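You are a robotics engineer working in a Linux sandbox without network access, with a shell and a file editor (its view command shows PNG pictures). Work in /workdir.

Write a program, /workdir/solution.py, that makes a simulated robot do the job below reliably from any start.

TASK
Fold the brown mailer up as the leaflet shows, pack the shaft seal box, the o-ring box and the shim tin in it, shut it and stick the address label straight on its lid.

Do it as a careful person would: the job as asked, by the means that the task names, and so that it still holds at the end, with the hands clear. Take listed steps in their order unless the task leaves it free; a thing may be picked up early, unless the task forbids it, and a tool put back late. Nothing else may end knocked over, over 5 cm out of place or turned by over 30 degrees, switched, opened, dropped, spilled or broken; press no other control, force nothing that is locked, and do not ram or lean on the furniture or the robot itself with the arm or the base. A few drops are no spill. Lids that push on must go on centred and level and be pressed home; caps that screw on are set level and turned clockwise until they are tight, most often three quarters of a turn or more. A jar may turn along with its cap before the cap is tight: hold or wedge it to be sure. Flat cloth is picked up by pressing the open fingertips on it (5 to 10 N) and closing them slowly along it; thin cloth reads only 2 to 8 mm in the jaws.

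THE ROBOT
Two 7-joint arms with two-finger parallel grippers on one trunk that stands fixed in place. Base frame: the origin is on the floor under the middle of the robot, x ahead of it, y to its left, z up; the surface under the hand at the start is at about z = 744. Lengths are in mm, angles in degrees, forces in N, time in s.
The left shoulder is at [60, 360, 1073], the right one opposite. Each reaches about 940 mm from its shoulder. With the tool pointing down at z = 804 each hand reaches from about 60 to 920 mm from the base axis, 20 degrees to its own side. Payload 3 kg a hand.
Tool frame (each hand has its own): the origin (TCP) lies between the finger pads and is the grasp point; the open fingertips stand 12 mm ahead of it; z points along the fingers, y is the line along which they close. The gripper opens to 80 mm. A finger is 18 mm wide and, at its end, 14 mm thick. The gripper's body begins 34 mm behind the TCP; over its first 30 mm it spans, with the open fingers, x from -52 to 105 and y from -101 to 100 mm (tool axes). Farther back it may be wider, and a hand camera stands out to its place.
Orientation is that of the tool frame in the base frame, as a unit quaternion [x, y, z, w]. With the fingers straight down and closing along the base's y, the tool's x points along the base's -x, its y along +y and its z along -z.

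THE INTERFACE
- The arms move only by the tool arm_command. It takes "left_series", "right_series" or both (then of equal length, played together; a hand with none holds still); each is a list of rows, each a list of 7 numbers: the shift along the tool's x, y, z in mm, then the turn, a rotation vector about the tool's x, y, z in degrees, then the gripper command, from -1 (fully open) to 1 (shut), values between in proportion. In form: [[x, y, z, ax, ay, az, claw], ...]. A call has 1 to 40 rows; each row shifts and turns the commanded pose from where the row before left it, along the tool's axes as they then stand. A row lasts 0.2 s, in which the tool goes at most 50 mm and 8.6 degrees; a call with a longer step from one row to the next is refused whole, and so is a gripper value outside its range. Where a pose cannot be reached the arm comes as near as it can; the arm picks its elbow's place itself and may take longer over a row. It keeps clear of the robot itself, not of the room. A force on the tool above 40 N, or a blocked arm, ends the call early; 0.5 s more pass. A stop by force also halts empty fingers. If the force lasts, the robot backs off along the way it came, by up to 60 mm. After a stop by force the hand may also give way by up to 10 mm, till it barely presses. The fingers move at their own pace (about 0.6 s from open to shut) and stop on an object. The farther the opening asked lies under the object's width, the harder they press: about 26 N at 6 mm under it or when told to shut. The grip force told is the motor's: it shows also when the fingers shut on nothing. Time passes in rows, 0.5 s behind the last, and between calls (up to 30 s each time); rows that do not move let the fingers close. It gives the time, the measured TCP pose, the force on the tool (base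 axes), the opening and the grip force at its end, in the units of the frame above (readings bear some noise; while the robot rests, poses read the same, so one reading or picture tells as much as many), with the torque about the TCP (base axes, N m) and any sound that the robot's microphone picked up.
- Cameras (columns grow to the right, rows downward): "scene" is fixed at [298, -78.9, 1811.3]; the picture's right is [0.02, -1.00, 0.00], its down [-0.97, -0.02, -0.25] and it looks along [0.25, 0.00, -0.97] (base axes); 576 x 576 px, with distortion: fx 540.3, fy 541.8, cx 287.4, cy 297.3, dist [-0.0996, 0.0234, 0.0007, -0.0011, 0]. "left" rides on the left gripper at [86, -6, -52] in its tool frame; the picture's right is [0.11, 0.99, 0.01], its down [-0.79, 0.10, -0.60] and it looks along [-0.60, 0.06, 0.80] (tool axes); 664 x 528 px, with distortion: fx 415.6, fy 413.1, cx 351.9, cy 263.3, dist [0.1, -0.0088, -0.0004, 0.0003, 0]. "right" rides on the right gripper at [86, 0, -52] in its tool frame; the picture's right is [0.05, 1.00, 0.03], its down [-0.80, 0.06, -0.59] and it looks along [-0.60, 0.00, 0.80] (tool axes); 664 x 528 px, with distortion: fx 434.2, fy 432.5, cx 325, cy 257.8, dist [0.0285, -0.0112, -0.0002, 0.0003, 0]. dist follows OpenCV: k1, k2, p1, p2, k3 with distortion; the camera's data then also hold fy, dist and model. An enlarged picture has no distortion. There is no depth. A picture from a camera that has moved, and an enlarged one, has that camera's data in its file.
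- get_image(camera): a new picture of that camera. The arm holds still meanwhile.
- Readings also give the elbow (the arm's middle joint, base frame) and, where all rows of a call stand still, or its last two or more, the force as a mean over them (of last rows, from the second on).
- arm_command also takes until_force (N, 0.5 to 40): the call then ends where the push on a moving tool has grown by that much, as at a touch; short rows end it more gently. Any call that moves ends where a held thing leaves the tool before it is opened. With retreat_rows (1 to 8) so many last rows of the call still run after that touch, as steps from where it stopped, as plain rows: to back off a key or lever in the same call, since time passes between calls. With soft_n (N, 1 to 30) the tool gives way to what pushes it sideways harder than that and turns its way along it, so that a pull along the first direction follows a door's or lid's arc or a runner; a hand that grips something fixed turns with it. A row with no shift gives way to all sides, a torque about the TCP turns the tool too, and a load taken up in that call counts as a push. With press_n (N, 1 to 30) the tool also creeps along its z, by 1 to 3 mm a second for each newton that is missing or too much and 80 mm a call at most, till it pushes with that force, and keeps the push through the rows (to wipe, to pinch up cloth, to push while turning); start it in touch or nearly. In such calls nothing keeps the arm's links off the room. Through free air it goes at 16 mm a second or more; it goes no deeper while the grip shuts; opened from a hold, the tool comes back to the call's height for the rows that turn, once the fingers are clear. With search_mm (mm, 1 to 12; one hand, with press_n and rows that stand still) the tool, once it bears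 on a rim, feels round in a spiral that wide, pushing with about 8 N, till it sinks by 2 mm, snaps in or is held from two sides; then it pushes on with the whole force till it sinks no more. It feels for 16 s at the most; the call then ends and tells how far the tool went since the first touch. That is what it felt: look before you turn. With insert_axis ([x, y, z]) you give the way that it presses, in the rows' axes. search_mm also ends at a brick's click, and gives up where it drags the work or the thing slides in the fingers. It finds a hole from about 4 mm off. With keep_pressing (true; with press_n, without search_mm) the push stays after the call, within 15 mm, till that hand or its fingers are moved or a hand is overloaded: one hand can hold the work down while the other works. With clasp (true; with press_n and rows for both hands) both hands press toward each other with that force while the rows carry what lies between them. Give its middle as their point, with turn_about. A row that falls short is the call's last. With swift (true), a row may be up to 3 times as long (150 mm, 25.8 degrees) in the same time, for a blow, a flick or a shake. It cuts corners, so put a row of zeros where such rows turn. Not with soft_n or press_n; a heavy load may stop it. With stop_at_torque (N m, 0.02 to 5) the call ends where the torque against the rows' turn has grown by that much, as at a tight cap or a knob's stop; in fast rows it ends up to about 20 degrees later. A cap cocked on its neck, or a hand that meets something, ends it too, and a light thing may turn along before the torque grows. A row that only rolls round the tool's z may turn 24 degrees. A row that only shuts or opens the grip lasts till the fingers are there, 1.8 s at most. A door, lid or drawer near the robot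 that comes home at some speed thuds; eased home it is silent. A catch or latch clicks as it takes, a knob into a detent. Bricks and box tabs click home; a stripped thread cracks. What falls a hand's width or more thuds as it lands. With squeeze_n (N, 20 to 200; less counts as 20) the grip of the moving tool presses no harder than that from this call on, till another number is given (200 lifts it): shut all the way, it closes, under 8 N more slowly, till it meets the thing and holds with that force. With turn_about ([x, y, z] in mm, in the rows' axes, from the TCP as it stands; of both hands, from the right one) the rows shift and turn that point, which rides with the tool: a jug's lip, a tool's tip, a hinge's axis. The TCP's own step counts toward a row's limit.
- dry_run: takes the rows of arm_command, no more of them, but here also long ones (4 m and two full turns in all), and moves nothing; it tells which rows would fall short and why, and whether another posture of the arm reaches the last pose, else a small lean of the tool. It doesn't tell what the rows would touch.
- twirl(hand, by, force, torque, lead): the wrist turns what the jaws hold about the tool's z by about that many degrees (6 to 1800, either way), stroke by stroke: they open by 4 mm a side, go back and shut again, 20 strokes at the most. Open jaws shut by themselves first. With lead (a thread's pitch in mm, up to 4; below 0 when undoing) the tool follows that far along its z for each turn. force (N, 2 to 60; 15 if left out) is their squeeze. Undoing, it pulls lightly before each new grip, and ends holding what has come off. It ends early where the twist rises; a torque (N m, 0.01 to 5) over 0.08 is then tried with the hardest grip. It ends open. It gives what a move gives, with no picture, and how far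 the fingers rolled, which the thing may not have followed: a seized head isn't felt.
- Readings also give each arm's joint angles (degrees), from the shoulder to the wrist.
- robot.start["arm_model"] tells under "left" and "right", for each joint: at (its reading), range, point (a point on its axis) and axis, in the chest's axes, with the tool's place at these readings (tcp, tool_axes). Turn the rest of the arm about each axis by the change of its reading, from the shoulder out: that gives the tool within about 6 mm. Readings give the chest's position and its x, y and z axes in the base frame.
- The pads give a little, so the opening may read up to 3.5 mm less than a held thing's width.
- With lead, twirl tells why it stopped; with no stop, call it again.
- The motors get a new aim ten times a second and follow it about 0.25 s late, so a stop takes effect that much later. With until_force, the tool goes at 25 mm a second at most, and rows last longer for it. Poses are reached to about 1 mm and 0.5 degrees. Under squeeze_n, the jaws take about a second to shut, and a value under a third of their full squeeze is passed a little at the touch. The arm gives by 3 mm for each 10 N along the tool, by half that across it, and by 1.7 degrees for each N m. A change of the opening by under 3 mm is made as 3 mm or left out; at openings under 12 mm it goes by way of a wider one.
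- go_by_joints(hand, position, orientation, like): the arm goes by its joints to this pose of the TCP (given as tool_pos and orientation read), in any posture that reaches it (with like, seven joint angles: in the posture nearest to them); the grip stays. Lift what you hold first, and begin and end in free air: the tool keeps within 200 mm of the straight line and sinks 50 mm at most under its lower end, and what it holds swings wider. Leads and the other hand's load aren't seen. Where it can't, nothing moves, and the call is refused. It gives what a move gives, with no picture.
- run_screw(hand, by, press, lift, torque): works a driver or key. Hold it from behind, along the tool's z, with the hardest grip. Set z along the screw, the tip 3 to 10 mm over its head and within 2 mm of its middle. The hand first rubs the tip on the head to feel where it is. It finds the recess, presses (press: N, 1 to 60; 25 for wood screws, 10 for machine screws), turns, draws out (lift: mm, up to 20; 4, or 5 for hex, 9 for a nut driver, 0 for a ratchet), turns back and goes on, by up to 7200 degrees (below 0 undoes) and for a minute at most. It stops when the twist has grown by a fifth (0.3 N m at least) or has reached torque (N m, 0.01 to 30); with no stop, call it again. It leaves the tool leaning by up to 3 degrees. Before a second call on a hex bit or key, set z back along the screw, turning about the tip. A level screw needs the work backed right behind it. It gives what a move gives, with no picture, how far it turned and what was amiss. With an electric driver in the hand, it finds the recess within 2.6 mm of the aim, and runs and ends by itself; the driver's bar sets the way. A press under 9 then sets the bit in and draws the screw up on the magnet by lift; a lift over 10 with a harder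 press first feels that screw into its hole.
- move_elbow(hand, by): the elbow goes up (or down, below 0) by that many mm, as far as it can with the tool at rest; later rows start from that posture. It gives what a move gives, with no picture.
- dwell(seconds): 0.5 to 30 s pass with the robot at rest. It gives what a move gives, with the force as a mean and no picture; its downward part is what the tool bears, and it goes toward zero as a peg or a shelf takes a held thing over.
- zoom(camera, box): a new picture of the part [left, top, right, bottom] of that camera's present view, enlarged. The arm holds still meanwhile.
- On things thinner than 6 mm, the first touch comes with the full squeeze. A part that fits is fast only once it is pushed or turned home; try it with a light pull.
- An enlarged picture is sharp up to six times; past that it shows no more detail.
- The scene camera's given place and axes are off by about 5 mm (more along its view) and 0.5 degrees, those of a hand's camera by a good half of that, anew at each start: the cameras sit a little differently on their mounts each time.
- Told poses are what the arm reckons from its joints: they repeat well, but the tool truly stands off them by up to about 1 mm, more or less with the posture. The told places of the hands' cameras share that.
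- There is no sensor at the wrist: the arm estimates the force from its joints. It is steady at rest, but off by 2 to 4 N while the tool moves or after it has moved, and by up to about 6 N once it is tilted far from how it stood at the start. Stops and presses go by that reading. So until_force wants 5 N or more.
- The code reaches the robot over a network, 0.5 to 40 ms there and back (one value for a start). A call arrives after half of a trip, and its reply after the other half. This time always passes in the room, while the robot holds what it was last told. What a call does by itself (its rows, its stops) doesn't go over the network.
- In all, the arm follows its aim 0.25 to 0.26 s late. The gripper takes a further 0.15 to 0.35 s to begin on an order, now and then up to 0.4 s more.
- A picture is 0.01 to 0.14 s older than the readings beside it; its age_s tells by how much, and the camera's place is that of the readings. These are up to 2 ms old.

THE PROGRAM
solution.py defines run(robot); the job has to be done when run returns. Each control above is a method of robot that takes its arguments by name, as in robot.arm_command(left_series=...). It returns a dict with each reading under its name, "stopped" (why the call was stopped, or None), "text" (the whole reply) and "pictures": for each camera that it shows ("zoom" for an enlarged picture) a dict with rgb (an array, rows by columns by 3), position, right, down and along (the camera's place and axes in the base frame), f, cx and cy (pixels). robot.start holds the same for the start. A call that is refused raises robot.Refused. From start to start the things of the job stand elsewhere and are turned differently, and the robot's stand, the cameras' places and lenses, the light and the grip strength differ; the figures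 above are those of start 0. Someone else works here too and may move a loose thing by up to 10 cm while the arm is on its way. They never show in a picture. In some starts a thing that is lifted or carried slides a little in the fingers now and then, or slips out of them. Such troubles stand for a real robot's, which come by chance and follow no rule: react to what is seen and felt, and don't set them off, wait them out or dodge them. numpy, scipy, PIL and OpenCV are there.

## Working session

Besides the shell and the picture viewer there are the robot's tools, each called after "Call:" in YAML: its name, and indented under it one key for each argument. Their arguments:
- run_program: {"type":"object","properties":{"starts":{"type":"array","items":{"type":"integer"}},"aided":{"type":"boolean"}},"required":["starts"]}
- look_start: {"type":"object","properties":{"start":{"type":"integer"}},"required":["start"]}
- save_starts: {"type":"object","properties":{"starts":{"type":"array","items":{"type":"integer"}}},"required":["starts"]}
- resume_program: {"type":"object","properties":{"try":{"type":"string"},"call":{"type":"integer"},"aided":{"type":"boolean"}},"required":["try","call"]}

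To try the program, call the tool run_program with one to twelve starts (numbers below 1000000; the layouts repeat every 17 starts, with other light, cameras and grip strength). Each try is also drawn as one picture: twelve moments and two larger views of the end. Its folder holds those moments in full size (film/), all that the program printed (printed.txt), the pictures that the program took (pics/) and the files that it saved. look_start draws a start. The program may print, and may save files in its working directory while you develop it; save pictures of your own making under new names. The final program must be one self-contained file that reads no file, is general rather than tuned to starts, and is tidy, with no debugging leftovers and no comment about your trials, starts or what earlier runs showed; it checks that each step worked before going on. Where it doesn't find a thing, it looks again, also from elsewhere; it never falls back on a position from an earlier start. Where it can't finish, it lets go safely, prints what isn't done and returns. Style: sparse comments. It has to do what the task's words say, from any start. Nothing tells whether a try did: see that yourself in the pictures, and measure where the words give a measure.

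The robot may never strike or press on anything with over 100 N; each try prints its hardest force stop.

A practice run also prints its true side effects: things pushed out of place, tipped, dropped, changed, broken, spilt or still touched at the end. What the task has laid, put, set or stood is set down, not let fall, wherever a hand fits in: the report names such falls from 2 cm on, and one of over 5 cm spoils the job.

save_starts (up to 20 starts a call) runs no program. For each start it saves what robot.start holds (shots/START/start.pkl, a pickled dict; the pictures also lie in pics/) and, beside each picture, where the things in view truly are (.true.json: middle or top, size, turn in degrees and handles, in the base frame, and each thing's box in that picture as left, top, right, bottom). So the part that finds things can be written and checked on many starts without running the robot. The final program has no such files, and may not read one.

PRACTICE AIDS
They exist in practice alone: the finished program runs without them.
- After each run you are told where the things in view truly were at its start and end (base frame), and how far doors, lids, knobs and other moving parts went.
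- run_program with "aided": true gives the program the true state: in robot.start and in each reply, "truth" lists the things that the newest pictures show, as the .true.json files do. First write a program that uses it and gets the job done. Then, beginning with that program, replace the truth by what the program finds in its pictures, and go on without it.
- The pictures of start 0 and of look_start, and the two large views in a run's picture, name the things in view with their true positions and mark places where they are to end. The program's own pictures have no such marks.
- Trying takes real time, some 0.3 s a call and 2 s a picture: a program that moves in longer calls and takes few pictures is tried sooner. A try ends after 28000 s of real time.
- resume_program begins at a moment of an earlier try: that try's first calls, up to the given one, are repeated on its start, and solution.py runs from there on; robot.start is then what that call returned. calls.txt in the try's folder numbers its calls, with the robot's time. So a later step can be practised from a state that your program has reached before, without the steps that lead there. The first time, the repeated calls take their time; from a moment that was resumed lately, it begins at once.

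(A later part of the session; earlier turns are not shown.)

Call:
run_program:
  starts: [137,140,148,153,156,157,160,161,163,164,166,168]
  aided: true

```text
start 137: the program ran to its end; ended at 1016 s after 687 calls; force stops 0; side effects: none; picture: runs/101_start137/film.png
truly, at the start (base frame, mm): brown mailer middle [491.0, 109.0, 738.0], turned -174.0 degrees; shaft seal box middle [460.0, 314.0, 746.0], turned 170.0 degrees; brown mailer inside top [492.0, 105.0, 740.0], turned -174.0 degrees; o-ring box middle [638.0, 330.0, 746.0], turned -61.0 degrees; shim tin middle [386.0, 312.0, 746.0], turned -145.0 degrees; address label middle [342.0, -312.0, 812.0], turned -103.0 degrees; brown mailer front wall middle [481.0, 198.0, 738.0], turned to 0.0 degrees (shut 90.0, open 0.0); brown mailer right lid wing middle [406.0, -82.0, 738.0], turned to 0.0 degrees (shut 90.0, open 0.0); brown mailer right back ear middle [385.0, 8.0, 738.0], turned to 0.0 degrees (shut 90.0, open 0.0); brown mailer right front ear middle [366.0, 185.0, 738.0], turned to -0.0 degrees (shut 90.0, open 0.0); brown mailer back wall middle [501.0, 19.0, 738.0], turned to -0.0 degrees (shut 90.0, open 0.0); brown mailer lid middle [511.0, -70.0, 738.0], turned to -0.0 degrees (shut 90.0, open 0.0); brown mailer left front ear middle [597.0, 210.0, 738.0], turned to -0.0 degrees (shut 90.0, open 0.0); brown mailer right outer wall middle [367.0, 95.0, 738.0], turned to -0.0 degrees (shut 90.0, open 0.0); brown mailer right wall top middle [332.0, 91.0, 738.0], turned to -0.0 degrees (shut 90.0, open 0.0); brown mailer tuck flap middle [520.0, -154.0, 738.0], turned to -0.0 degrees (shut 90.0, open 0.0)
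truly, at the end (base frame, mm): brown mailer middle [526.0, -50.0, 738.0], turned -106.0 degrees; address label middle [521.0, -68.0, 801.0], turned -106.0 degrees; label feeder middle [382.0, -321.0, 774.0], turned -103.0 degrees; brown mailer left wall top middle [551.0, 36.0, 802.0], turned to 80.9 degrees (shut 90.0, open 0.0); brown mailer right wall top middle [501.0, -137.0, 802.0], turned to 80.5 degrees (shut 90.0, open 0.0); brown mailer left outer wall middle [551.0, 39.0, 770.0], turned to 89.6 degrees (shut 90.0, open 0.0); brown mailer left lid wing middle [549.0, 28.0, 776.0], turned to 89.6 degrees (shut 90.0, open 0.0); brown mailer left inner wall middle [549.0, 33.0, 772.0], turned to 98.4 degrees (shut 90.0, open 0.0); brown mailer right outer wall middle [500.0, -140.0, 770.0], turned to 89.6 degrees (shut 90.0, open 0.0); brown mailer right lid wing middle [504.0, -129.0, 776.0], turned to 90.7 degrees (shut 90.0, open 0.0); brown mailer right inner wall middle [502.0, -133.0, 772.0], turned to 98.8 degrees (shut 90.0, open 0.0); brown mailer lid middle [526.0, -51.0, 799.0], turned to 91.3 degrees (shut 90.0, open 0.0); brown mailer front wall middle [469.0, -34.0, 770.0], turned to 89.4 degrees (shut 90.0, open 0.0); brown mailer tuck flap middle [471.0, -35.0, 769.0], turned to 88.3 degrees (shut 90.0, open 0.0); brown mailer back wall middle [582.0, -67.0, 770.0], turned to 91.0 degrees (shut 90.0, open 0.0)
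truly, parts that move: brown mailer front wall turns from 90 (shut) to 0 (open) degrees: 0 at the start, 0 to 127.9 on the way, 89.4 at the end; brown mailer right lid wing turns from 90 (shut) to 0 (open) degrees: 0 at the start, 0 to 154 on the way, 90.7 at the end; brown mailer right back ear turns from 90 (shut) to 0 (open) degrees: 0 at the start, -32.7 to 151.4 on the way, 89.5 at the end; brown mailer right front ear turns from 90 (shut) to 0 (open) degrees: -0 at the start, -0 to 153.8 on the way, 89.5 at the end; brown mailer back wall turns from 90 (shut) to 0 (open) degrees: -0 at the start, -0 to 149.4 on the way, 91 at the end; brown mailer lid turns from 90 (shut) to 0 (open) degrees: -0 at the start, -117 to 91.5 on the way, 91.3 at the end; brown mailer left front ear turns from 90 (shut) to 0 (open) degrees: -0 at the start, -0 to 152.8 on the way, 89.5 at the end; brown mailer right outer wall turns from 90 (shut) to 0 (open) degrees: -0 at the start, -0 to 90.4 on the way, 89.6 at the end

start 140: the program ran to its end; ended at 992 s after 642 calls; force stops 1, the hardest at 42 N; side effects: none; picture: runs/101_start140/film.png
truly, at the start (base frame, mm): brown mailer middle [380.0, -17.0, 735.0], turned -104.0 degrees; shaft seal box middle [433.0, 348.0, 743.0], turned 133.0 degrees; brown mailer inside top [384.0, -18.0, 737.0], turned -104.0 degrees; o-ring box middle [620.0, 299.0, 742.0], turned 139.0 degrees; shim tin middle [624.0, 193.0, 743.0], turned 170.0 degrees; address label middle [527.0, -319.0, 809.0], turned -120.0 degrees; label feeder middle [562.0, -339.0, 771.0], turned -120.0 degrees; brown mailer right lid wing middle [529.0, -162.0, 735.0], turned to 0.0 degrees (shut 90.0, open 0.0); brown mailer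 left inner wall middle [427.0, 172.0, 735.0], turned to 0.0 degrees (shut 90.0, open 0.0); brown mailer tuck flap middle [637.0, -81.0, 735.0], turned to -0.0 degrees (shut 90.0, open 0.0); brown mailer lid middle [554.0, -60.0, 735.0], turned to -0.0 degrees (shut 90.0, open 0.0); brown mailer right back ear middle [438.0, -151.0, 735.0], turned to 0.0 degrees (shut 90.0, open 0.0); brown mailer left wall top middle [418.0, 138.0, 735.0], turned to 0.0 degrees (shut 90.0, open 0.0); mailer leaflet middle [840.0, -123.0, 866.0], turned -86.0 degrees; brown mailer left back ear middle [494.0, 74.0, 735.0], turned to 0.0 degrees (shut 90.0, open 0.0); brown mailer left outer wall middle [410.0, 105.0, 735.0], turned to -0.0 degrees (shut 90.0, open 0.0)
truly, at the end (base frame, mm): brown mailer middle [485.0, -49.0, 735.0], turned -104.0 degrees; address label middle [481.0, -68.0, 798.0], turned -104.0 degrees; label feeder middle [561.0, -340.0, 771.0], turned -120.0 degrees; brown mailer left wall top middle [507.0, 38.0, 799.0], turned to 82.1 degrees (shut 90.0, open 0.0); brown mailer right wall top middle [463.0, -137.0, 799.0], turned to 80.7 degrees (shut 90.0, open 0.0); brown mailer left outer wall middle [508.0, 41.0, 767.0], turned to 89.6 degrees (shut 90.0, open 0.0); brown mailer left lid wing middle [505.0, 30.0, 773.0], turned to 90.7 degrees (shut 90.0, open 0.0); brown mailer left inner wall middle [506.0, 34.0, 768.0], turned to 97.2 degrees (shut 90.0, open 0.0); brown mailer right outer wall middle [462.0, -140.0, 767.0], turned to 89.6 degrees (shut 90.0, open 0.0); brown mailer right lid wing middle [465.0, -129.0, 773.0], turned to 91.1 degrees (shut 90.0, open 0.0); brown mailer right inner wall middle [464.0, -133.0, 768.0], turned to 98.5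 degrees (shut 90.0, open 0.0); brown mailer lid middle [485.0, -50.0, 796.0], turned to 91.1 degrees (shut 90.0, open 0.0); brown mailer front wall middle [427.0, -35.0, 766.0], turned to 89.2 degrees (shut 90.0, open 0.0); brown mailer tuck flap middle [430.0, -36.0, 766.0], turned to 88.5 degrees (shut 90.0, open 0.0); brown mailer back wall middle [541.0, -64.0, 767.0], turned to 91.2 degrees (shut 90.0, open 0.0)
truly, parts that move: brown mailer right lid wing turns from 90 (shut) to 0 (open) degrees: 0 at the start, -0.7 to 155.2 on the way, 91.1 at the end; brown mailer left inner wall turns from 90 (shut) to 0 (open) degrees: 0 at the start, 0 to 110.6 on the way, 97.2 at the end; brown mailer tuck flap turns from 90 (shut) to 0 (open) degrees: -0 at the start, -0.1 to 139.9 on the way, 88.5 at the end; brown mailer lid turns from 90 (shut) to 0 (open) degrees: -0 at the start, -117 to 91.5 on the way, 91.1 at the end; brown mailer right back ear turns from 90 (shut) to 0 (open) degrees: 0 at the start, -41.4 to 150.8 on the way, 89.5 at the end; brown mailer left wall top turns from 90 (shut) to 0 (open) degrees: 0 at the start, -0.2 to 99.3 on the way, 82.1 at the end; brown mailer left back ear turns from 90 (shut) to 0 (open) degrees: 0 at the start, -41.4 to 155.8 on the way, 89.5 at the end; brown mailer left outer wall turns from 90 (shut) to 0 (open) degrees: -0 at the start, -0.1 to 90.4 on the way, 89.6 at the end

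start 148: the program ran to its end; ended at 955 s after 628 calls; force stops 0; side effects: none; picture: runs/101_start148/film.png
truly, at the start (base frame, mm): brown mailer middle [430.0, -71.0, 734.0], turned -106.0 degrees; shaft seal box middle [740.0, 35.0, 741.0], turned 50.0 degrees; brown mailer inside top [434.0, -72.0, 735.0], turned -106.0 degrees; o-ring box middle [686.0, 101.0, 741.0], turned -1.0 degrees; shim tin middle [547.0, 313.0, 741.0], turned -61.0 degrees; address label middle [523.0, -415.0, 807.0], turned -83.0 degrees; brown mailer right lid wing middle [575.0, -221.0, 734.0], turned to 0.0 degrees (shut 90.0, open 0.0); brown mailer right back ear middle [485.0, -207.0, 734.0], turned to 0.0 degrees (shut 90.0, open 0.0); label feeder middle [563.0, -410.0, 770.0], turned -83.0 degrees; brown mailer lid middle [603.0, -119.0, 734.0], turned to -0.0 degrees (shut 90.0, open 0.0); brown mailer back wall middle [517.0, -95.0, 734.0], turned to -0.0 degrees (shut 90.0, open 0.0); brown mailer tuck flap middle [685.0, -142.0, 734.0], turned to -0.0 degrees (shut 90.0, open 0.0); brown mailer left inner wall middle [483.0, 116.0, 734.0], turned to 0.0 degrees (shut 90.0, open 0.0); brown mailer right outer wall middle [396.0, -191.0, 734.0], turned to -0.0 degrees (shut 90.0, open 0.0); brown mailer right wall top middle [387.0, -225.0, 734.0], turned to 0.0 degrees (shut 90.0, open 0.0); brown mailer right inner wall middle [378.0, -258.0, 734.0], turned to 0.0 degrees (shut 90.0, open 0.0)
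truly, at the end (base frame, mm): brown mailer middle [496.0, 41.0, 734.0], turned -121.0 degrees; address label middle [486.0, 25.0, 796.0], turned -121.0 degrees; brown mailer left wall top middle [543.0, 118.0, 797.0], turned to 89.6 degrees (shut 90.0, open 0.0); label feeder middle [563.0, -410.0, 770.0], turned -83.0 degrees; brown mailer right wall top middle [449.0, -36.0, 797.0], turned to 81.5 degrees (shut 90.0, open 0.0); brown mailer left outer wall middle [544.0, 121.0, 766.0], turned to 89.6 degrees (shut 90.0, open 0.0); brown mailer left lid wing middle [538.0, 110.0, 771.0], turned to 91.9 degrees (shut 90.0, open 0.0); brown mailer left inner wall middle [541.0, 115.0, 766.0], turned to 89.8 degrees (shut 90.0, open 0.0); brown mailer right outer wall middle [448.0, -39.0, 766.0], turned to 89.6 degrees (shut 90.0, open 0.0); brown mailer right lid wing middle [454.0, -29.0, 771.0], turned to 91.2 degrees (shut 90.0, open 0.0); brown mailer right inner wall middle [451.0, -33.0, 767.0], turned to 97.8 degrees (shut 90.0, open 0.0); brown mailer lid middle [496.0, 41.0, 794.0], turned to 91.2 degrees (shut 90.0, open 0.0); brown mailer front wall middle [445.0, 72.0, 765.0], turned to 89.3 degrees (shut 90.0, open 0.0); brown mailer tuck flap middle [448.0, 70.0, 764.0], turned to 88.4 degrees (shut 90.0, open 0.0); brown mailer back wall middle [546.0, 11.0, 765.0], turned to 91.1 degrees (shut 90.0, open 0.0)
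truly, parts that move: brown mailer right lid wing turns from 90 (shut) to 0 (open) degrees: 0 at the start, 0 to 154.7 on the way, 91.2 at the end; brown mailer right back ear turns from 90 (shut) to 0 (open) degrees: 0 at the start, -39.7 to 148.9 on the way, 89.5 at the end; brown mailer lid turns from 90 (shut) to 0 (open) degrees: -0 at the start, -117.1 to 91.3 on the way, 91.2 at the end; brown mailer back wall turns from 90 (shut) to 0 (open) degrees: -0 at the start, -0 to 151.2 on the way, 91.1 at the end; brown mailer tuck flap turns from 90 (shut) to 0 (open) degrees: -0 at the start, -2.6 to 132.9 on the way, 88.4 at the end; brown mailer left inner wall turns from 90 (shut) to 0 (open) degrees: 0 at the start, 0 to 94.6 on the way, 89.8 at the end; brown mailer right outer wall turns from 90 (shut) to 0 (open) degrees: -0 at the start, -0 to 90.4 on the way, 89.6 at the end; brown mailer right wall top turns from 90 (shut) to 0 (open) degrees: 0 at the start, 0 to 97.3 on the way, 81.5 at the end

start 153: the program ran to its end; ended at 957 s after 651 calls; force stops 0; side effects: none; picture: runs/101_start153/film.png
truly, at the start (base frame, mm): brown mailer middle [491.0, -153.0, 746.0], turned -80.0 degrees; shaft seal box middle [556.0, 132.0, 754.0], turned -136.0 degrees; brown mailer inside top [495.0, -152.0, 747.0], turned -80.0 degrees; o-ring box middle [678.0, 228.0, 753.0], turned -42.0 degrees; shim tin middle [584.0, 208.0, 752.0], turned -35.0 degrees; address label middle [621.0, -365.0, 819.0], turned -129.0 degrees; brown mailer right outer wall middle [513.0, -276.0, 746.0], turned to -0.0 degrees (shut 90.0, open 0.0); brown mailer right wall top middle [519.0, -310.0, 746.0], turned to 0.0 degrees (shut 90.0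, open 0.0); brown mailer right inner wall middle [525.0, -344.0, 746.0], turned to 0.0 degrees (shut 90.0, open 0.0); brown mailer right back ear middle [599.0, -251.0, 746.0], turned to 0.0 degrees (shut 90.0, open 0.0); label feeder middle [653.0, -391.0, 782.0], turned -129.0 degrees; brown mailer right front ear middle [424.0, -283.0, 746.0], turned to -0.0 degrees (shut 90.0, open 0.0); brown mailer back wall middle [580.0, -136.0, 746.0], turned to -0.0 degrees (shut 90.0, open 0.0); brown mailer right lid wing middle [687.0, -224.0, 746.0], turned to 0.0 degrees (shut 90.0, open 0.0); brown mailer front wall middle [402.0, -169.0, 746.0], turned to 0.0 degrees (shut 90.0, open 0.0); brown mailer lid middle [667.0, -121.0, 746.0], turned to -0.0 degrees (shut 90.0, open 0.0)
truly, at the end (base frame, mm): brown mailer middle [529.0, 38.0, 746.0], turned -105.0 degrees; address label middle [523.0, 18.0, 808.0], turned -105.0 degrees; brown mailer left wall top middle [553.0, 125.0, 809.0], turned to 82.7 degrees (shut 90.0, open 0.0); brown mailer right wall top middle [505.0, -49.0, 809.0], turned to 81.0 degrees (shut 90.0, open 0.0); label feeder middle [653.0, -391.0, 782.0], turned -129.0 degrees; brown mailer left outer wall middle [554.0, 128.0, 777.0], turned to 89.6 degrees (shut 90.0, open 0.0); brown mailer left lid wing middle [551.0, 117.0, 783.0], turned to 89.1 degrees (shut 90.0, open 0.0); brown mailer left inner wall middle [552.0, 121.0, 779.0], turned to 96.6 degrees (shut 90.0, open 0.0); brown mailer right outer wall middle [504.0, -53.0, 777.0], turned to 89.6 degrees (shut 90.0, open 0.0); brown mailer right lid wing middle [508.0, -42.0, 783.0], turned to 89.1 degrees (shut 90.0, open 0.0); brown mailer right inner wall middle [506.0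, -46.0, 779.0], turned to 98.3 degrees (shut 90.0, open 0.0); brown mailer right front ear middle [473.0, -41.0, 776.0], turned to 89.5 degrees (shut 90.0, open 0.0); brown mailer lid middle [529.0, 38.0, 806.0], turned to 91.1 degrees (shut 90.0, open 0.0); brown mailer front wall middle [472.0, 53.0, 777.0], turned to 89.2 degrees (shut 90.0, open 0.0); brown mailer tuck flap middle [475.0, 53.0, 776.0], turned to 88.5 degrees (shut 90.0, open 0.0); brown mailer back wall middle [585.0, 22.0, 777.0], turned to 91.2 degrees (shut 90.0, open 0.0)
truly, parts that move: brown mailer right outer wall turns from 90 (shut) to 0 (open) degrees: -0 at the start, -0 to 90.4 on the way, 89.6 at the end; brown mailer right wall top turns from 90 (shut) to 0 (open) degrees: 0 at the start, -0.1 to 97.8 on the way, 81 at the end; brown mailer right inner wall turns from 90 (shut) to 0 (open) degrees: 0 at the start, -0.1 to 109.8 on the way, 98.3 at the end; brown mailer right back ear turns from 90 (shut) to 0 (open) degrees: 0 at the start, -36 to 151 on the way, 89.5 at the end; brown mailer right front ear turns from 90 (shut) to 0 (open) degrees: -0 at the start, -0 to 153.7 on the way, 89.5 at the end; brown mailer back wall turns from 90 (shut) to 0 (open) degrees: -0 at the start, -0 to 150.2 on the way, 91.2 at the end; brown mailer right lid wing turns from 90 (shut) to 0 (open) degrees: 0 at the start, 0 to 150.7 on the way, 89.1 at the end; brown mailer front wall turns from 90 (shut) to 0 (open) degrees: 0 at the start, 0 to 127.6 on the way, 89.2 at the end

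start 156: the program ran to its end; ended at 1150 s after 762 calls; force stops 2, the hardest at 55 N; side effects: none; picture: runs/101_start156/film.png
truly, at the start (base frame, mm): brown mailer middle [557.0, -10.0, 749.0], turned 43.0 degrees; shaft seal box middle [350.0, 300.0, 757.0], turned 124.0 degrees; brown mailer inside top [555.0, -7.0, 751.0], turned 43.0 degrees; o-ring box middle [480.0, 341.0, 757.0], turned 1.0 degrees; shim tin middle [562.0, 287.0, 757.0], turned 91.0 degrees; address label middle [513.0, -346.0, 823.0], turned -117.0 degrees; brown mailer tuck flap middle [378.0, 184.0, 749.0], turned to -0.0 degrees (shut 90.0, open 0.0); brown mailer right lid wing middle [513.0, 194.0, 749.0], turned to 0.0 degrees (shut 90.0, open 0.0); brown mailer left front ear middle [533.0, -155.0, 749.0], turned to -0.0 degrees (shut 90.0, open 0.0); brown mailer left outer wall middle [466.0, -95.0, 749.0], turned to -0.0 degrees (shut 90.0, open 0.0); brown mailer left wall top middle [440.0, -119.0, 749.0], turned to 0.0 degrees (shut 90.0, open 0.0); brown mailer lid middle [436.0, 122.0, 749.0], turned to -0.0 degrees (shut 90.0, open 0.0); brown mailer left inner wall middle [415.0, -142.0, 749.0], turned to 0.0 degrees (shut 90.0, open 0.0); brown mailer front wall middle [619.0, -77.0, 749.0], turned to 0.0 degrees (shut 90.0, open 0.0); brown mailer left back ear middle [412.0, -24.0, 749.0], turned to 0.0 degrees (shut 90.0, open 0.0); brown mailer right back ear middle [582.0, 134.0, 749.0], turned to 0.0 degrees (shut 90.0, open 0.0)
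truly, at the end (base frame, mm): brown mailer middle [496.0, -50.0, 749.0], turned -107.0 degrees; address label middle [491.0, -68.0, 812.0], turned -106.0 degrees; label feeder middle [549.0, -365.0, 785.0], turned -116.0 degrees; brown mailer left wall top middle [523.0, 37.0, 813.0], turned to 82.9 degrees (shut 90.0, open 0.0); brown mailer right wall top middle [470.0, -136.0, 813.0], turned to 87.7 degrees (shut 90.0, open 0.0); brown mailer left outer wall middle [524.0, 40.0, 781.0], turned to 89.6 degrees (shut 90.0, open 0.0); brown mailer left lid wing middle [521.0, 28.0, 787.0], turned to 90.5 degrees (shut 90.0, open 0.0); brown mailer left inner wall middle [522.0, 33.0, 782.0], turned to 96.4 degrees (shut 90.0, open 0.0); brown mailer right outer wall middle [469.0, -139.0, 781.0], turned to 89.6 degrees (shut 90.0, open 0.0); brown mailer right lid wing middle [473.0, -129.0, 787.0], turned to 89.1 degrees (shut 90.0, open 0.0); brown mailer right inner wall middle [471.0, -132.0, 782.0], turned to 91.6 degrees (shut 90.0, open 0.0); brown mailer lid middle [497.0, -50.0, 810.0], turned to 91.2 degrees (shut 90.0, open 0.0); brown mailer front wall middle [439.0, -32.0, 781.0], turned to 89.3 degrees (shut 90.0, open 0.0); brown mailer tuck flap middle [442.0, -33.0, 780.0], turned to 88.3 degrees (shut 90.0, open 0.0); brown mailer back wall middle [552.0, -67.0, 781.0], turned to 91.1 degrees (shut 90.0, open 0.0)
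truly, parts that move: brown mailer tuck flap turns from 90 (shut) to 0 (open) degrees: -0 at the start, -0.1 to 132.8 on the way, 88.3 at the end; brown mailer right lid wing turns from 90 (shut) to 0 (open) degrees: 0 at the start, 0 to 148 on the way, 89.1 at the end; brown mailer left front ear turns from 90 (shut) to 0 (open) degrees: -0 at the start, -0 to 152.7 on the way, 89.5 at the end; brown mailer left outer wall turns from 90 (shut) to 0 (open) degrees: -0 at the start, -0 to 90.3 on the way, 89.6 at the end; brown mailer left wall top turns from 90 (shut) to 0 (open) degrees: 0 at the start, -0.2 to 98.5 on the way, 82.9 at the end; brown mailer lid turns from 90 (shut) to 0 (open) degrees: -0 at the start, -114.5 to 91.5 on the way, 91.2 at the end; brown mailer left inner wall turns from 90 (shut) to 0 (open) degrees: 0 at the start, 0 to 101.7 on the way, 96.4 at the end; brown mailer front wall turns from 90 (shut) to 0 (open) degrees: 0 at the start, 0 to 127.8 on the way, 89.3 at the end

start 157: the program ran to its end; ended at 1034 s after 677 calls; force stops 1, the hardest at 40 N; side effects: none; picture: runs/101_start157/film.png
truly, at the start (base frame, mm): brown mailer middle [380.0, -17.0, 735.0], turned -104.0 degrees; shaft seal box middle [433.0, 347.0, 743.0], turned 133.0 degrees; brown mailer inside top [384.0, -18.0, 737.0], turned -104.0 degrees; o-ring box middle [620.0, 299.0, 742.0], turned 139.0 degrees; shim tin middle [624.0, 193.0, 743.0], turned 170.0 degrees; address label middle [526.0, -319.0, 809.0], turned -120.0 degrees; mailer leaflet middle [840.0, -123.0, 866.0], turned -86.0 degrees; brown mailer tuck flap middle [637.0, -81.0, 735.0], turned to -0.0 degrees (shut 90.0, open 0.0); brown mailer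 right lid wing middle [529.0, -163.0, 735.0], turned to 0.0 degrees (shut 90.0, open 0.0); brown mailer lid middle [554.0, -60.0, 735.0], turned to -0.0 degrees (shut 90.0, open 0.0); label feeder middle [562.0, -340.0, 771.0], turned -120.0 degrees; brown mailer left inner wall middle [427.0, 171.0, 735.0], turned to 0.0 degrees (shut 90.0, open 0.0); brown mailer left wall top middle [418.0, 138.0, 735.0], turned to 0.0 degrees (shut 90.0, open 0.0); brown mailer left back ear middle [494.0, 74.0, 735.0], turned to 0.0 degrees (shut 90.0, open 0.0); brown mailer left lid wing middle [580.0, 42.0, 735.0], turned to 0.0 degrees (shut 90.0, open 0.0); brown mailer left outer wall middle [410.0, 104.0, 735.0], turned to -0.0 degrees (shut 90.0, open 0.0)
truly, at the end (base frame, mm): brown mailer middle [498.0, -53.0, 735.0], turned -105.0 degrees; address label middle [491.0, -74.0, 798.0], turned -105.0 degrees; label feeder middle [562.0, -340.0, 771.0], turned -120.0 degrees; brown mailer left wall top middle [522.0, 34.0, 799.0], turned to 81.6 degrees (shut 90.0, open 0.0); brown mailer right wall top middle [475.0, -140.0, 799.0], turned to 80.2 degrees (shut 90.0, open 0.0); brown mailer left outer wall middle [522.0, 37.0, 767.0], turned to 89.6 degrees (shut 90.0, open 0.0); brown mailer left lid wing middle [520.0, 26.0, 773.0], turned to 89.1 degrees (shut 90.0, open 0.0); brown mailer left inner wall middle [521.0, 30.0, 768.0], turned to 97.7 degrees (shut 90.0, open 0.0); brown mailer right outer wall middle [474.0, -144.0, 767.0], turned to 89.6 degrees (shut 90.0, open 0.0); brown mailer right lid wing middle [478.0, -132.0, 773.0], turned to 92.0 degrees (shut 90.0, open 0.0); brown mailer right inner wall middle [476.0, -137.0, 768.0], turned to 99.1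 degrees (shut 90.0, open 0.0); brown mailer lid middle [498.0, -53.0, 796.0], turned to 91.2 degrees (shut 90.0, open 0.0); brown mailer front wall middle [441.0, -38.0, 766.0], turned to 89.3 degrees (shut 90.0, open 0.0); brown mailer tuck flap middle [444.0, -39.0, 766.0], turned to 88.3 degrees (shut 90.0, open 0.0); brown mailer back wall middle [554.0, -69.0, 767.0], turned to 91.1 degrees (shut 90.0, open 0.0)
truly, parts that move: brown mailer tuck flap turns from 90 (shut) to 0 (open) degrees: -0 at the start, -0.2 to 133.3 on the way, 88.3 at the end; brown mailer right lid wing turns from 90 (shut) to 0 (open) degrees: 0 at the start, 0 to 156.3 on the way, 92 at the end; brown mailer lid turns from 90 (shut) to 0 (open) degrees: -0 at the start, -117 to 91.5 on the way, 91.2 at the end; brown mailer left inner wall turns from 90 (shut) to 0 (open) degrees: 0 at the start, 0 to 109.4 on the way, 97.7 at the end; brown mailer left wall top turns from 90 (shut) to 0 (open) degrees: 0 at the start, -0.2 to 99 on the way, 81.6 at the end; brown mailer left back ear turns from 90 (shut) to 0 (open) degrees: 0 at the start, -38.1 to 155.1 on the way, 89.5 at the end; brown mailer left lid wing turns from 90 (shut) to 0 (open) degrees: 0 at the start, -0.5 to 153.7 on the way, 89.1 at the end; brown mailer left outer wall turns from 90 (shut) to 0 (open) degrees: -0 at the start, -0 to 90.3 on the way, 89.6 at the end

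start 160: the program ran to its end; ended at 967 s after 656 calls; force stops 0; side effects: none; picture: runs/101_start160/film.png
truly, at the start (base frame, mm): brown mailer middle [514.0, 74.0, 741.0], turned -38.0 degrees; shaft seal box middle [425.0, 507.0, 748.0], turned 66.0 degrees; brown mailer inside top [516.0, 77.0, 743.0], turned -38.0 degrees; o-ring box middle [595.0, 405.0, 749.0], turned 22.0 degrees; shim tin middle [422.0, 332.0, 749.0], turned -151.0 degrees; address label middle [715.0, -159.0, 815.0], turned -78.0 degrees; brown mailer right front ear middle [550.0, -68.0, 741.0], turned to -0.0 degrees (shut 90.0, open 0.0); brown mailer front wall middle [458.0, 3.0, 741.0], turned to 0.0 degrees (shut 90.0, open 0.0); brown mailer right outer wall middle [612.0, -3.0, 741.0], turned to -0.0 degrees (shut 90.0, open 0.0); brown mailer right wall top middle [640.0, -24.0, 741.0], turned to 0.0 degrees (shut 90.0, open 0.0); brown mailer left front ear middle [367.0, 76.0, 741.0], turned to -0.0 degrees (shut 90.0, open 0.0); brown mailer right inner wall middle [667.0, -46.0, 741.0], turned to 0.0 degrees (shut 90.0, open 0.0); brown mailer right back ear middle [660.0, 73.0, 741.0], turned to 0.0 degrees (shut 90.0, open 0.0); brown mailer left outer wall middle [416.0, 152.0, 741.0], turned to -0.0 degrees (shut 90.0, open 0.0); brown mailer back wall middle [570.0, 146.0, 741.0], turned to -0.0 degrees (shut 90.0, open 0.0); label feeder middle [754.0, -151.0, 777.0], turned -78.0 degrees
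truly, at the end (base frame, mm): brown mailer middle [496.0, 130.0, 741.0], turned -121.0 degrees; address label middle [487.0, 113.0, 804.0], turned -122.0 degrees; brown mailer left wall top middle [543.0, 207.0, 805.0], turned to 88.3 degrees (shut 90.0, open 0.0); brown mailer right wall top middle [449.0, 53.0, 805.0], turned to 80.5 degrees (shut 90.0, open 0.0); brown mailer left lid wing middle [540.0, 200.0, 779.0], turned to 89.1 degrees (shut 90.0, open 0.0); brown mailer left outer wall middle [545.0, 210.0, 773.0], turned to 89.6 degrees (shut 90.0, open 0.0); brown mailer left inner wall middle [541.0, 204.0, 774.0], turned to 91.0 degrees (shut 90.0, open 0.0); brown mailer right outer wall middle [448.0, 50.0, 773.0], turned to 89.6 degrees (shut 90.0, open 0.0); brown mailer right lid wing middle [454.0, 60.0, 779.0], turned to 91.7 degrees (shut 90.0, open 0.0); brown mailer lid middle [496.0, 130.0, 802.0], turned to 91.1 degrees (shut 90.0, open 0.0); brown mailer right inner wall middle [451.0, 56.0, 775.0], turned to 98.8 degrees (shut 90.0, open 0.0); brown mailer front wall middle [446.0, 161.0, 773.0], turned to 89.2 degrees (shut 90.0, open 0.0); brown mailer tuck flap middle [448.0, 159.0, 772.0], turned to 88.5 degrees (shut 90.0, open 0.0); label feeder middle [754.0, -151.0, 777.0], turned -78.0 degrees; brown mailer back wall middle [546.0, 100.0, 773.0], turned to 91.2 degrees (shut 90.0, open 0.0)
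truly, parts that move: brown mailer right front ear turns from 90 (shut) to 0 (open) degrees: -0 at the start, -0 to 153.4 on the way, 89.5 at the end; brown mailer front wall turns from 90 (shut) to 0 (open) degrees: 0 at the start, 0 to 127.9 on the way, 89.2 at the end; brown mailer right outer wall turns from 90 (shut) to 0 (open) degrees: -0 at the start, -2.9 to 90.4 on the way, 89.6 at the end; brown mailer right wall top turns from 90 (shut) to 0 (open) degrees: 0 at the start, 0 to 98.4 on the way, 80.5 at the end; brown mailer left front ear turns from 90 (shut) to 0 (open) degrees: -0 at the start, -0 to 152.1 on the way, 89.5 at the end; brown mailer right inner wall turns from 90 (shut) to 0 (open) degrees: 0 at the start, 0 to 110.9 on the way, 98.8 at the end; brown mailer right back ear turns from 90 (shut) to 0 (open) degrees: 0 at the start, -29.7 to 150.1 on the way, 89.5 at the end; brown mailer left outer wall turns from 90 (shut) to 0 (open) degrees: -0 at the start, -0 to 90.3 on the way, 89.6 at the end

start 161: the program ran to its end; ended at 1058 s after 712 calls; force stops 1, the hardest at 40 N; side effects: none; picture: runs/101_start161/film.png
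truly, at the start (base frame, mm): brown mailer middle [427.0, 191.0, 745.0], turned -91.0 degrees; shaft seal box middle [556.0, 434.0, 752.0], turned 62.0 degrees; brown mailer inside top [431.0, 191.0, 746.0], turned -91.0 degrees; o-ring box middle [361.0, 470.0, 751.0], turned 55.0 degrees; shim tin middle [445.0, 505.0, 752.0], turned -96.0 degrees; address label middle [456.0, -200.0, 818.0], turned -78.0 degrees; brown mailer right lid wing middle [606.0, 83.0, 745.0], turned to 0.0 degrees (shut 90.0, open 0.0); brown mailer right back ear middle [515.0, 74.0, 745.0], turned to 0.0 degrees (shut 90.0, open 0.0); brown mailer lid middle [606.0, 189.0, 745.0], turned to -0.0 degrees (shut 90.0, open 0.0); brown mailer back wall middle [517.0, 190.0, 745.0], turned to -0.0 degrees (shut 90.0, open 0.0); brown mailer left inner wall middle [428.0, 385.0, 745.0], turned to 0.0 degrees (shut 90.0, open 0.0); brown mailer left wall top middle [428.0, 350.0, 745.0], turned to 0.0 degrees (shut 90.0, open 0.0); brown mailer tuck flap middle [691.0, 188.0, 745.0], turned to -0.0 degrees (shut 90.0, open 0.0); brown mailer left outer wall middle [428.0, 316.0, 745.0], turned to -0.0 degrees (shut 90.0, open 0.0); brown mailer right outer wall middle [425.0, 66.0, 745.0], turned to -0.0 degrees (shut 90.0, open 0.0); brown mailer left front ear middle [339.0, 308.0, 745.0], turned to -0.0 degrees (shut 90.0, open 0.0)
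truly, at the end (base frame, mm): brown mailer middle [494.0, 72.0, 745.0], turned -122.0 degrees; address label middle [482.0, 56.0, 807.0], turned -122.0 degrees; label feeder middle [496.0, -191.0, 781.0], turned -78.0 degrees; brown mailer left wall top middle [541.0, 149.0, 808.0], turned to 83.3 degrees (shut 90.0, open 0.0); brown mailer left front ear middle [513.0, 166.0, 775.0], turned to 89.5 degrees (shut 90.0, open 0.0); brown mailer right wall top middle [446.0, -4.0, 808.0], turned to 80.0 degrees (shut 90.0, open 0.0); brown mailer left lid wing middle [537.0, 141.0, 782.0], turned to 90.3 degrees (shut 90.0, open 0.0); brown mailer left outer wall middle [543.0, 152.0, 776.0], turned to 89.6 degrees (shut 90.0, open 0.0); brown mailer left inner wall middle [539.0, 146.0, 777.0], turned to 96.0 degrees (shut 90.0, open 0.0); brown mailer right outer wall middle [444.0, -7.0, 776.0], turned to 89.6 degrees (shut 90.0, open 0.0); brown mailer lid middle [494.0, 72.0, 805.0], turned to 91.1 degrees (shut 90.0, open 0.0); brown mailer front wall middle [443.0, 103.0, 776.0], turned to 89.2 degrees (shut 90.0, open 0.0); brown mailer right lid wing middle [451.0, 2.0, 782.0], turned to 89.1 degrees (shut 90.0, open 0.0); brown mailer tuck flap middle [446.0, 102.0, 775.0], turned to 88.5 degrees (shut 90.0, open 0.0); brown mailer right inner wall middle [448.0, -1.0, 778.0], turned to 99.3 degrees (shut 90.0, open 0.0); brown mailer back wall middle [543.0, 41.0, 776.0], turned to 91.2 degrees (shut 90.0, open 0.0)
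truly, parts that move: brown mailer right lid wing turns from 90 (shut) to 0 (open) degrees: 0 at the start, 0 to 150.4 on the way, 89.1 at the end; brown mailer right back ear turns from 90 (shut) to 0 (open) degrees: 0 at the start, -42.5 to 152.3 on the way, 89.5 at the end; brown mailer lid turns from 90 (shut) to 0 (open) degrees: -0 at the start, -115.6 to 91.4 on the way, 91.1 at the end; brown mailer back wall turns from 90 (shut) to 0 (open) degrees: -0 at the start, -0 to 151.8 on the way, 91.2 at the end; brown mailer left inner wall turns from 90 (shut) to 0 (open) degrees: 0 at the start, 0 to 102.9 on the way, 96 at the end; brown mailer left wall top turns from 90 (shut) to 0 (open) degrees: 0 at the start, 0 to 98.6 on the way, 83.3 at the end; brown mailer tuck flap turns from 90 (shut) to 0 (open) degrees: -0 at the start, -0.5 to 133.5 on the way, 88.5 at the end; brown mailer left outer wall turns from 90 (shut) to 0 (open) degrees: -0 at the start, -0 to 90.4 on the way, 89.6 at the end

start 163: the program ran to its end; ended at 917 s after 605 calls; force stops 0; side effects: none; picture: runs/101_start163/film.png
truly, at the start (base frame, mm): brown mailer middle [544.0, -34.0, 748.0], turned -107.0 degrees; shaft seal box middle [747.0, 170.0, 756.0], turned 138.0 degrees; brown mailer inside top [548.0, -35.0, 750.0], turned -107.0 degrees; o-ring box middle [519.0, 348.0, 756.0], turned 135.0 degrees; shim tin middle [700.0, 288.0, 756.0], turned 71.0 degrees; address label middle [570.0, -322.0, 822.0], turned -106.0 degrees; label feeder middle [609.0, -333.0, 784.0], turned -106.0 degrees; brown mailer left inner wall middle [602.0, 151.0, 748.0], turned to 0.0 degrees (shut 90.0, open 0.0); brown mailer left wall top middle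 [592.0, 119.0, 748.0], turned to 0.0 degrees (shut 90.0, open 0.0); brown mailer right lid wing middle [685.0, -188.0, 748.0], turned to 0.0 degrees (shut 90.0, open 0.0); brown mailer right back ear middle [595.0, -171.0, 748.0], turned to 0.0 degrees (shut 90.0, open 0.0); brown mailer left front ear middle [494.0, 104.0, 748.0], turned to -0.0 degrees (shut 90.0, open 0.0); brown mailer left outer wall middle [582.0, 85.0, 748.0], turned to -0.0 degrees (shut 90.0, open 0.0); brown mailer right wall top middle [497.0, -186.0, 748.0], turned to 0.0 degrees (shut 90.0, open 0.0); brown mailer right outer wall middle [507.0, -153.0, 748.0], turned to -0.0 degrees (shut 90.0, open 0.0); brown mailer lid middle [716.0, -87.0, 748.0], turned to -0.0 degrees (shut 90.0, open 0.0)
truly, at the end (base frame, mm): brown mailer middle [526.0, 9.0, 748.0], turned -106.0 degrees; address label middle [521.0, -9.0, 811.0], turned -106.0 degrees; label feeder middle [609.0, -333.0, 784.0], turned -106.0 degrees; brown mailer left wall top middle [550.0, 96.0, 812.0], turned to 81.2 degrees (shut 90.0, open 0.0); brown mailer right wall top middle [502.0, -78.0, 812.0], turned to 82.6 degrees (shut 90.0, open 0.0); brown mailer left front ear middle [518.0, 105.0, 779.0], turned to 89.5 degrees (shut 90.0, open 0.0); brown mailer left outer wall middle [551.0, 99.0, 780.0], turned to 89.6 degrees (shut 90.0, open 0.0); brown mailer left lid wing middle [549.0, 88.0, 786.0], turned to 90.1 degrees (shut 90.0, open 0.0); brown mailer left inner wall middle [549.0, 92.0, 781.0], turned to 98.1 degrees (shut 90.0, open 0.0); brown mailer right outer wall middle [501.0, -81.0, 780.0], turned to 89.6 degrees (shut 90.0, open 0.0); brown mailer right lid wing middle [505.0, -69.0, 786.0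], turned to 91.6 degrees (shut 90.0, open 0.0); brown mailer right inner wall middle [503.0, -74.0, 781.0], turned to 96.7 degrees (shut 90.0, open 0.0); brown mailer lid middle [526.0, 9.0, 809.0], turned to 91.1 degrees (shut 90.0, open 0.0); brown mailer front wall middle [469.0, 25.0, 780.0], turned to 89.2 degrees (shut 90.0, open 0.0); brown mailer tuck flap middle [472.0, 24.0, 779.0], turned to 88.5 degrees (shut 90.0, open 0.0); brown mailer back wall middle [582.0, -7.0, 780.0], turned to 91.2 degrees (shut 90.0, open 0.0)
truly, parts that move: brown mailer left inner wall turns from 90 (shut) to 0 (open) degrees: 0 at the start, 0 to 109.6 on the way, 98.1 at the end; brown mailer left wall top turns from 90 (shut) to 0 (open) degrees: 0 at the start, -0.2 to 98.7 on the way, 81.2 at the end; brown mailer right lid wing turns from 90 (shut) to 0 (open) degrees: 0 at the start, 0 to 155.5 on the way, 91.6 at the end; brown mailer right back ear turns from 90 (shut) to 0 (open) degrees: 0 at the start, -38.3 to 149.6 on the way, 89.5 at the end; brown mailer left front ear turns from 90 (shut) to 0 (open) degrees: -0 at the start, -0 to 154.1 on the way, 89.5 at the end; brown mailer left outer wall turns from 90 (shut) to 0 (open) degrees: -0 at the start, -0.1 to 90.4 on the way, 89.6 at the end; brown mailer right wall top turns from 90 (shut) to 0 (open) degrees: 0 at the start, -0.1 to 97.3 on the way, 82.6 at the end; brown mailer right outer wall turns from 90 (shut) to 0 (open) degrees: -0 at the start, -0 to 90.4 on the way, 89.6 at the end

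start 164: the program ran to its end; ended at 954 s after 629 calls; force stops 0; side effects: none; picture: runs/101_start164/film.png
truly, at the start (base frame, mm): brown mailer middle [562.0, -6.0, 743.0], turned -120.0 degrees; shaft seal box middle [830.0, 296.0, 750.0], turned 180.0 degrees; brown mailer inside top [566.0, -8.0, 744.0], turned -120.0 degrees; o-ring box middle [757.0, 395.0, 750.0], turned -178.0 degrees; shim tin middle [783.0, 175.0, 749.0], turned -115.0 degrees; address label middle [566.0, -310.0, 816.0], turned -92.0 degrees; label feeder middle [606.0, -312.0, 779.0], turned -92.0 degrees; brown mailer right back ear middle [580.0, -151.0, 743.0], turned to 0.0 degrees (shut 90.0, open 0.0); brown mailer left front ear middle [544.0, 139.0, 743.0], turned to -0.0 degrees (shut 90.0, open 0.0); brown mailer right inner wall middle [464.0, -173.0, 743.0], turned to 0.0 degrees (shut 90.0, open 0.0); brown mailer right wall top middle [481.0, -144.0, 743.0], turned to 0.0 degrees (shut 90.0, open 0.0); brown mailer right lid wing middle [664.0, -188.0, 743.0], turned to 0.0 degrees (shut 90.0, open 0.0); brown mailer right outer wall middle [499.0, -114.0, 743.0], turned to -0.0 degrees (shut 90.0, open 0.0); brown mailer left inner wall middle [660.0, 162.0, 743.0], turned to 0.0 degrees (shut 90.0, open 0.0); brown mailer left wall top middle [643.0, 132.0, 743.0], turned to 0.0 degrees (shut 90.0, open 0.0); brown mailer back wall middle [640.0, -52.0, 743.0], turned to -0.0 degrees (shut 90.0, open 0.0)
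truly, at the end (base frame, mm): brown mailer middle [529.0, 11.0, 743.0], turned -106.0 degrees; address label middle [522.0, -8.0, 805.0], turned -106.0 degrees; label feeder middle [606.0, -312.0, 779.0], turned -92.0 degrees; brown mailer left wall top middle [554.0, 97.0, 806.0], turned to 81.1 degrees (shut 90.0, open 0.0); brown mailer right wall top middle [504.0, -76.0, 806.0], turned to 80.1 degrees (shut 90.0, open 0.0); brown mailer left front ear middle [522.0, 106.0, 773.0], turned to 89.5 degrees (shut 90.0, open 0.0); brown mailer left outer wall middle [554.0, 100.0, 775.0], turned to 89.6 degrees (shut 90.0, open 0.0); brown mailer left lid wing middle [552.0, 90.0, 780.0], turned to 89.1 degrees (shut 90.0, open 0.0); brown mailer left inner wall middle [552.0, 94.0, 776.0], turned to 98.2 degrees (shut 90.0, open 0.0); brown mailer right outer wall middle [503.0, -79.0, 775.0], turned to 89.6 degrees (shut 90.0, open 0.0); brown mailer right lid wing middle [507.0, -69.0, 780.0], turned to 89.1 degrees (shut 90.0, open 0.0); brown mailer right inner wall middle [505.0, -73.0, 776.0], turned to 99.2 degrees (shut 90.0, open 0.0); brown mailer right front ear middle [472.0, -67.0, 773.0], turned to 89.5 degrees (shut 90.0, open 0.0); brown mailer lid middle [529.0, 10.0, 803.0], turned to 91.3 degrees (shut 90.0, open 0.0); brown mailer front wall middle [472.0, 27.0, 774.0], turned to 89.4 degrees (shut 90.0, open 0.0); brown mailer tuck flap middle [475.0, 26.0, 773.0], turned to 88.3 degrees (shut 90.0, open 0.0)
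truly, parts that move: brown mailer right back ear turns from 90 (shut) to 0 (open) degrees: 0 at the start, -33.6 to 150.2 on the way, 89.5 at the end; brown mailer left front ear turns from 90 (shut) to 0 (open) degrees: -0 at the start, -0 to 151.7 on the way, 89.5 at the end; brown mailer right inner wall turns from 90 (shut) to 0 (open) degrees: 0 at the start, 0 to 110.1 on the way, 99.2 at the end; brown mailer right wall top turns from 90 (shut) to 0 (open) degrees: 0 at the start, -0.1 to 97.2 on the way, 80.1 at the end; brown mailer right lid wing turns from 90 (shut) to 0 (open) degrees: 0 at the start, 0 to 149.5 on the way, 89.1 at the end; brown mailer right outer wall turns from 90 (shut) to 0 (open) degrees: -0 at the start, -0 to 90.4 on the way, 89.6 at the end; brown mailer left inner wall turns from 90 (shut) to 0 (open) degrees: 0 at the start, 0 to 109.5 on the way, 98.2 at the end; brown mailer left wall top turns from 90 (shut) to 0 (open) degrees: 0 at the start, -0.2 to 98.5 on the way, 81.1 at the end

start 166: the program ran to its end; ended at 949 s after 609 calls; force stops 1, the hardest at 40 N; side effects: none; picture: runs/101_start166/film.png
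truly, at the start (base frame, mm): brown mailer middle [561.0, -80.0, 739.0], turned -61.0 degrees; shaft seal box middle [776.0, 191.0, 747.0], turned -49.0 degrees; brown mailer inside top [565.0, -78.0, 741.0], turned -61.0 degrees; o-ring box middle [508.0, 229.0, 746.0], turned -28.0 degrees; shim tin middle [658.0, 246.0, 746.0], turned 53.0 degrees; address label middle [679.0, -348.0, 813.0], turned -109.0 degrees; brown mailer right front ear middle [540.0, -224.0, 739.0], turned to -0.0 degrees (shut 90.0, open 0.0); brown mailer right outer wall middle [622.0, -189.0, 739.0], turned to -0.0 degrees (shut 90.0, open 0.0); brown mailer front wall middle [482.0, -123.0, 739.0], turned to 0.0 degrees (shut 90.0, open 0.0); brown mailer right wall top middle [639.0, -219.0, 739.0], turned to 0.0 degrees (shut 90.0, open 0.0); brown mailer right inner wall middle [655.0, -249.0, 739.0], turned to 0.0 degrees (shut 90.0, open 0.0); brown mailer right back ear middle [696.0, -138.0, 739.0], turned to 0.0 degrees (shut 90.0, open 0.0); brown mailer back wall middle [641.0, -36.0, 739.0], turned to -0.0 degrees (shut 90.0, open 0.0); brown mailer left front ear middle [427.0, -21.0, 739.0], turned to -0.0 degrees (shut 90.0, open 0.0); brown mailer left outer wall middle [501.0, 30.0, 739.0], turned to -0.0 degrees (shut 90.0, open 0.0); label feeder middle [717.0, -361.0, 775.0], turned -109.0 degrees
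truly, at the end (base frame, mm): brown mailer middle [525.0, 38.0, 739.0], turned -107.0 degrees; address label middle [519.0, 19.0, 802.0], turned -107.0 degrees; brown mailer left wall top middle [551.0, 125.0, 803.0], turned to 81.1 degrees (shut 90.0, open 0.0); brown mailer right wall top middle [499.0, -48.0, 803.0], turned to 84.0 degrees (shut 90.0, open 0.0); brown mailer left front ear middle [519.0, 134.0, 770.0], turned to 89.5 degrees (shut 90.0, open 0.0); brown mailer left outer wall middle [552.0, 128.0, 771.0], turned to 89.6 degrees (shut 90.0, open 0.0); brown mailer left lid wing middle [549.0, 117.0, 777.0], turned to 89.8 degrees (shut 90.0, open 0.0); brown mailer left inner wall middle [550.0, 121.0, 772.0], turned to 98.2 degrees (shut 90.0, open 0.0); brown mailer right outer wall middle [499.0, -51.0, 771.0], turned to 89.6 degrees (shut 90.0, open 0.0); brown mailer right lid wing middle [503.0, -40.0, 777.0], turned to 89.9 degrees (shut 90.0, open 0.0); brown mailer right inner wall middle [501.0, -44.0, 772.0], turned to 95.3 degrees (shut 90.0, open 0.0); label feeder middle [718.0, -361.0, 775.0], turned -109.0 degrees; brown mailer lid middle [526.0, 38.0, 800.0], turned to 91.3 degrees (shut 90.0, open 0.0); brown mailer front wall middle [468.0, 55.0, 771.0], turned to 89.4 degrees (shut 90.0, open 0.0); brown mailer tuck flap middle [471.0, 54.0, 770.0], turned to 88.3 degrees (shut 90.0, open 0.0); brown mailer back wall middle [581.0, 22.0, 771.0], turned to 91.0 degrees (shut 90.0, open 0.0)
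truly, parts that move: brown mailer right front ear turns from 90 (shut) to 0 (open) degrees: -0 at the start, -0 to 152.4 on the way, 89.5 at the end; brown mailer right outer wall turns from 90 (shut) to 0 (open) degrees: -0 at the start, -0.8 to 90.4 on the way, 89.6 at the end; brown mailer front wall turns from 90 (shut) to 0 (open) degrees: 0 at the start, 0 to 127.6 on the way, 89.4 at the end; brown mailer right wall top turns from 90 (shut) to 0 (open) degrees: 0 at the start, 0 to 96.8 on the way, 84 at the end; brown mailer right inner wall turns from 90 (shut) to 0 (open) degrees: 0 at the start, 0 to 109.4 on the way, 95.3 at the end; brown mailer right back ear turns from 90 (shut) to 0 (open) degrees: 0 at the start, -36.4 to 149.1 on the way, 89.5 at the end; brown mailer back wall turns from 90 (shut) to 0 (open) degrees: -0 at the start, -0 to 150.3 on the way, 91 at the end; brown mailer left front ear turns from 90 (shut) to 0 (open) degrees: -0 at the start, -0 to 152.6 on the way, 89.5 at the end

start 168: the program ran to its end; ended at 1149 s after 753 calls; force stops 1, the hardest at 115 N; side effects: none; picture: runs/101_start168/film.png
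truly, at the start (base frame, mm): brown mailer middle [474.0, 74.0, 745.0], turned -68.0 degrees; shaft seal box middle [616.0, 368.0, 752.0], turned 80.0 degrees; brown mailer inside top [478.0, 76.0, 746.0], turned -68.0 degrees; o-ring box middle [500.0, 524.0, 752.0], turned 4.0 degrees; shim tin middle [378.0, 438.0, 752.0], turned 157.0 degrees; address label middle [635.0, -177.0, 819.0], turned -94.0 degrees; brown mailer right outer wall middle [522.0, -41.0, 745.0], turned to -0.0 degrees (shut 90.0, open 0.0); brown mailer right front ear middle [436.0, -67.0, 745.0], turned to -0.0 degrees (shut 90.0, open 0.0); brown mailer right wall top middle [535.0, -73.0, 745.0], turned to 0.0 degrees (shut 90.0, open 0.0); brown mailer right inner wall middle [548.0, -105.0, 745.0], turned to 0.0 degrees (shut 90.0, open 0.0); brown mailer front wall middle [391.0, 40.0, 745.0], turned to 0.0 degrees (shut 90.0, open 0.0); brown mailer right back ear middle [601.0, 1.0, 745.0], turned to 0.0 degrees (shut 90.0, open 0.0); brown mailer back wall middle [558.0, 109.0, 745.0], turned to -0.0 degrees (shut 90.0, open 0.0); brown mailer left inner wall middle [400.0, 254.0, 745.0], turned to 0.0 degrees (shut 90.0, open 0.0); label feeder middle [676.0, -180.0, 781.0], turned -94.0 degrees; brown mailer left wall top middle [413.0, 222.0, 745.0], turned to 0.0 degrees (shut 90.0, open 0.0)
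truly, at the end (base frame, mm): brown mailer middle [497.0, 216.0, 745.0], turned -121.0 degrees; address label middle [488.0, 198.0, 807.0], turned -121.0 degrees; brown mailer left wall top middle [543.0, 294.0, 808.0], turned to 85.0 degrees (shut 90.0, open 0.0); brown mailer left front ear middle [515.0, 311.0, 775.0], turned to 89.5 degrees (shut 90.0, open 0.0); brown mailer right wall top middle [451.0, 139.0, 809.0], turned to 79.6 degrees (shut 90.0, open 0.0); brown mailer left lid wing middle [540.0, 287.0, 782.0], turned to 89.1 degrees (shut 90.0, open 0.0); brown mailer left outer wall middle [545.0, 297.0, 777.0], turned to 89.6 degrees (shut 90.0, open 0.0); brown mailer left inner wall middle [541.0, 290.0, 778.0], turned to 94.3 degrees (shut 90.0, open 0.0); label feeder middle [676.0, -180.0, 781.0], turned -94.0 degrees; brown mailer right outer wall middle [449.0, 136.0, 777.0], turned to 89.7 degrees (shut 90.0, open 0.0); brown mailer right lid wing middle [455.0, 145.0, 782.0], turned to 89.1 degrees (shut 90.0, open 0.0); brown mailer right inner wall middle [453.0, 142.0, 778.0], turned to 99.6 degrees (shut 90.0, open 0.0); brown mailer lid middle [497.0, 216.0, 806.0], turned to 91.3 degrees (shut 90.0, open 0.0); brown mailer front wall middle [446.0, 247.0, 776.0], turned to 89.4 degrees (shut 90.0, open 0.0); brown mailer tuck flap middle [449.0, 245.0, 775.0], turned to 88.3 degrees (shut 90.0, open 0.0); brown mailer back wall middle [547.0, 186.0, 777.0], turned to 91.0 degrees (shut 90.0, open 0.0)
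truly, parts that move: brown mailer right outer wall turns from 90 (shut) to 0 (open) degrees: -0 at the start, -0.1 to 90.4 on the way, 89.7 at the end; brown mailer right front ear turns from 90 (shut) to 0 (open) degrees: -0 at the start, -0 to 150.4 on the way, 89.5 at the end; brown mailer right wall top turns from 90 (shut) to 0 (open) degrees: 0 at the start, -0.2 to 91.6 on the way, 79.6 at the end; brown mailer right inner wall turns from 90 (shut) to 0 (open) degrees: 0 at the start, 0 to 110.1 on the way, 99.6 at the end; brown mailer front wall turns from 90 (shut) to 0 (open) degrees: 0 at the start, 0 to 127.5 on the way, 89.4 at the end; brown mailer right back ear turns from 90 (shut) to 0 (open) degrees: 0 at the start, -33.4 to 152.3 on the way, 89.5 at the end; brown mailer back wall turns from 90 (shut) to 0 (open) degrees: -0 at the start, -0 to 149.5 on the way, 91 at the end; brown mailer left inner wall turns from 90 (shut) to 0 (open) degrees: 0 at the start, -0.1 to 98.6 on the way, 94.3 at the end
```

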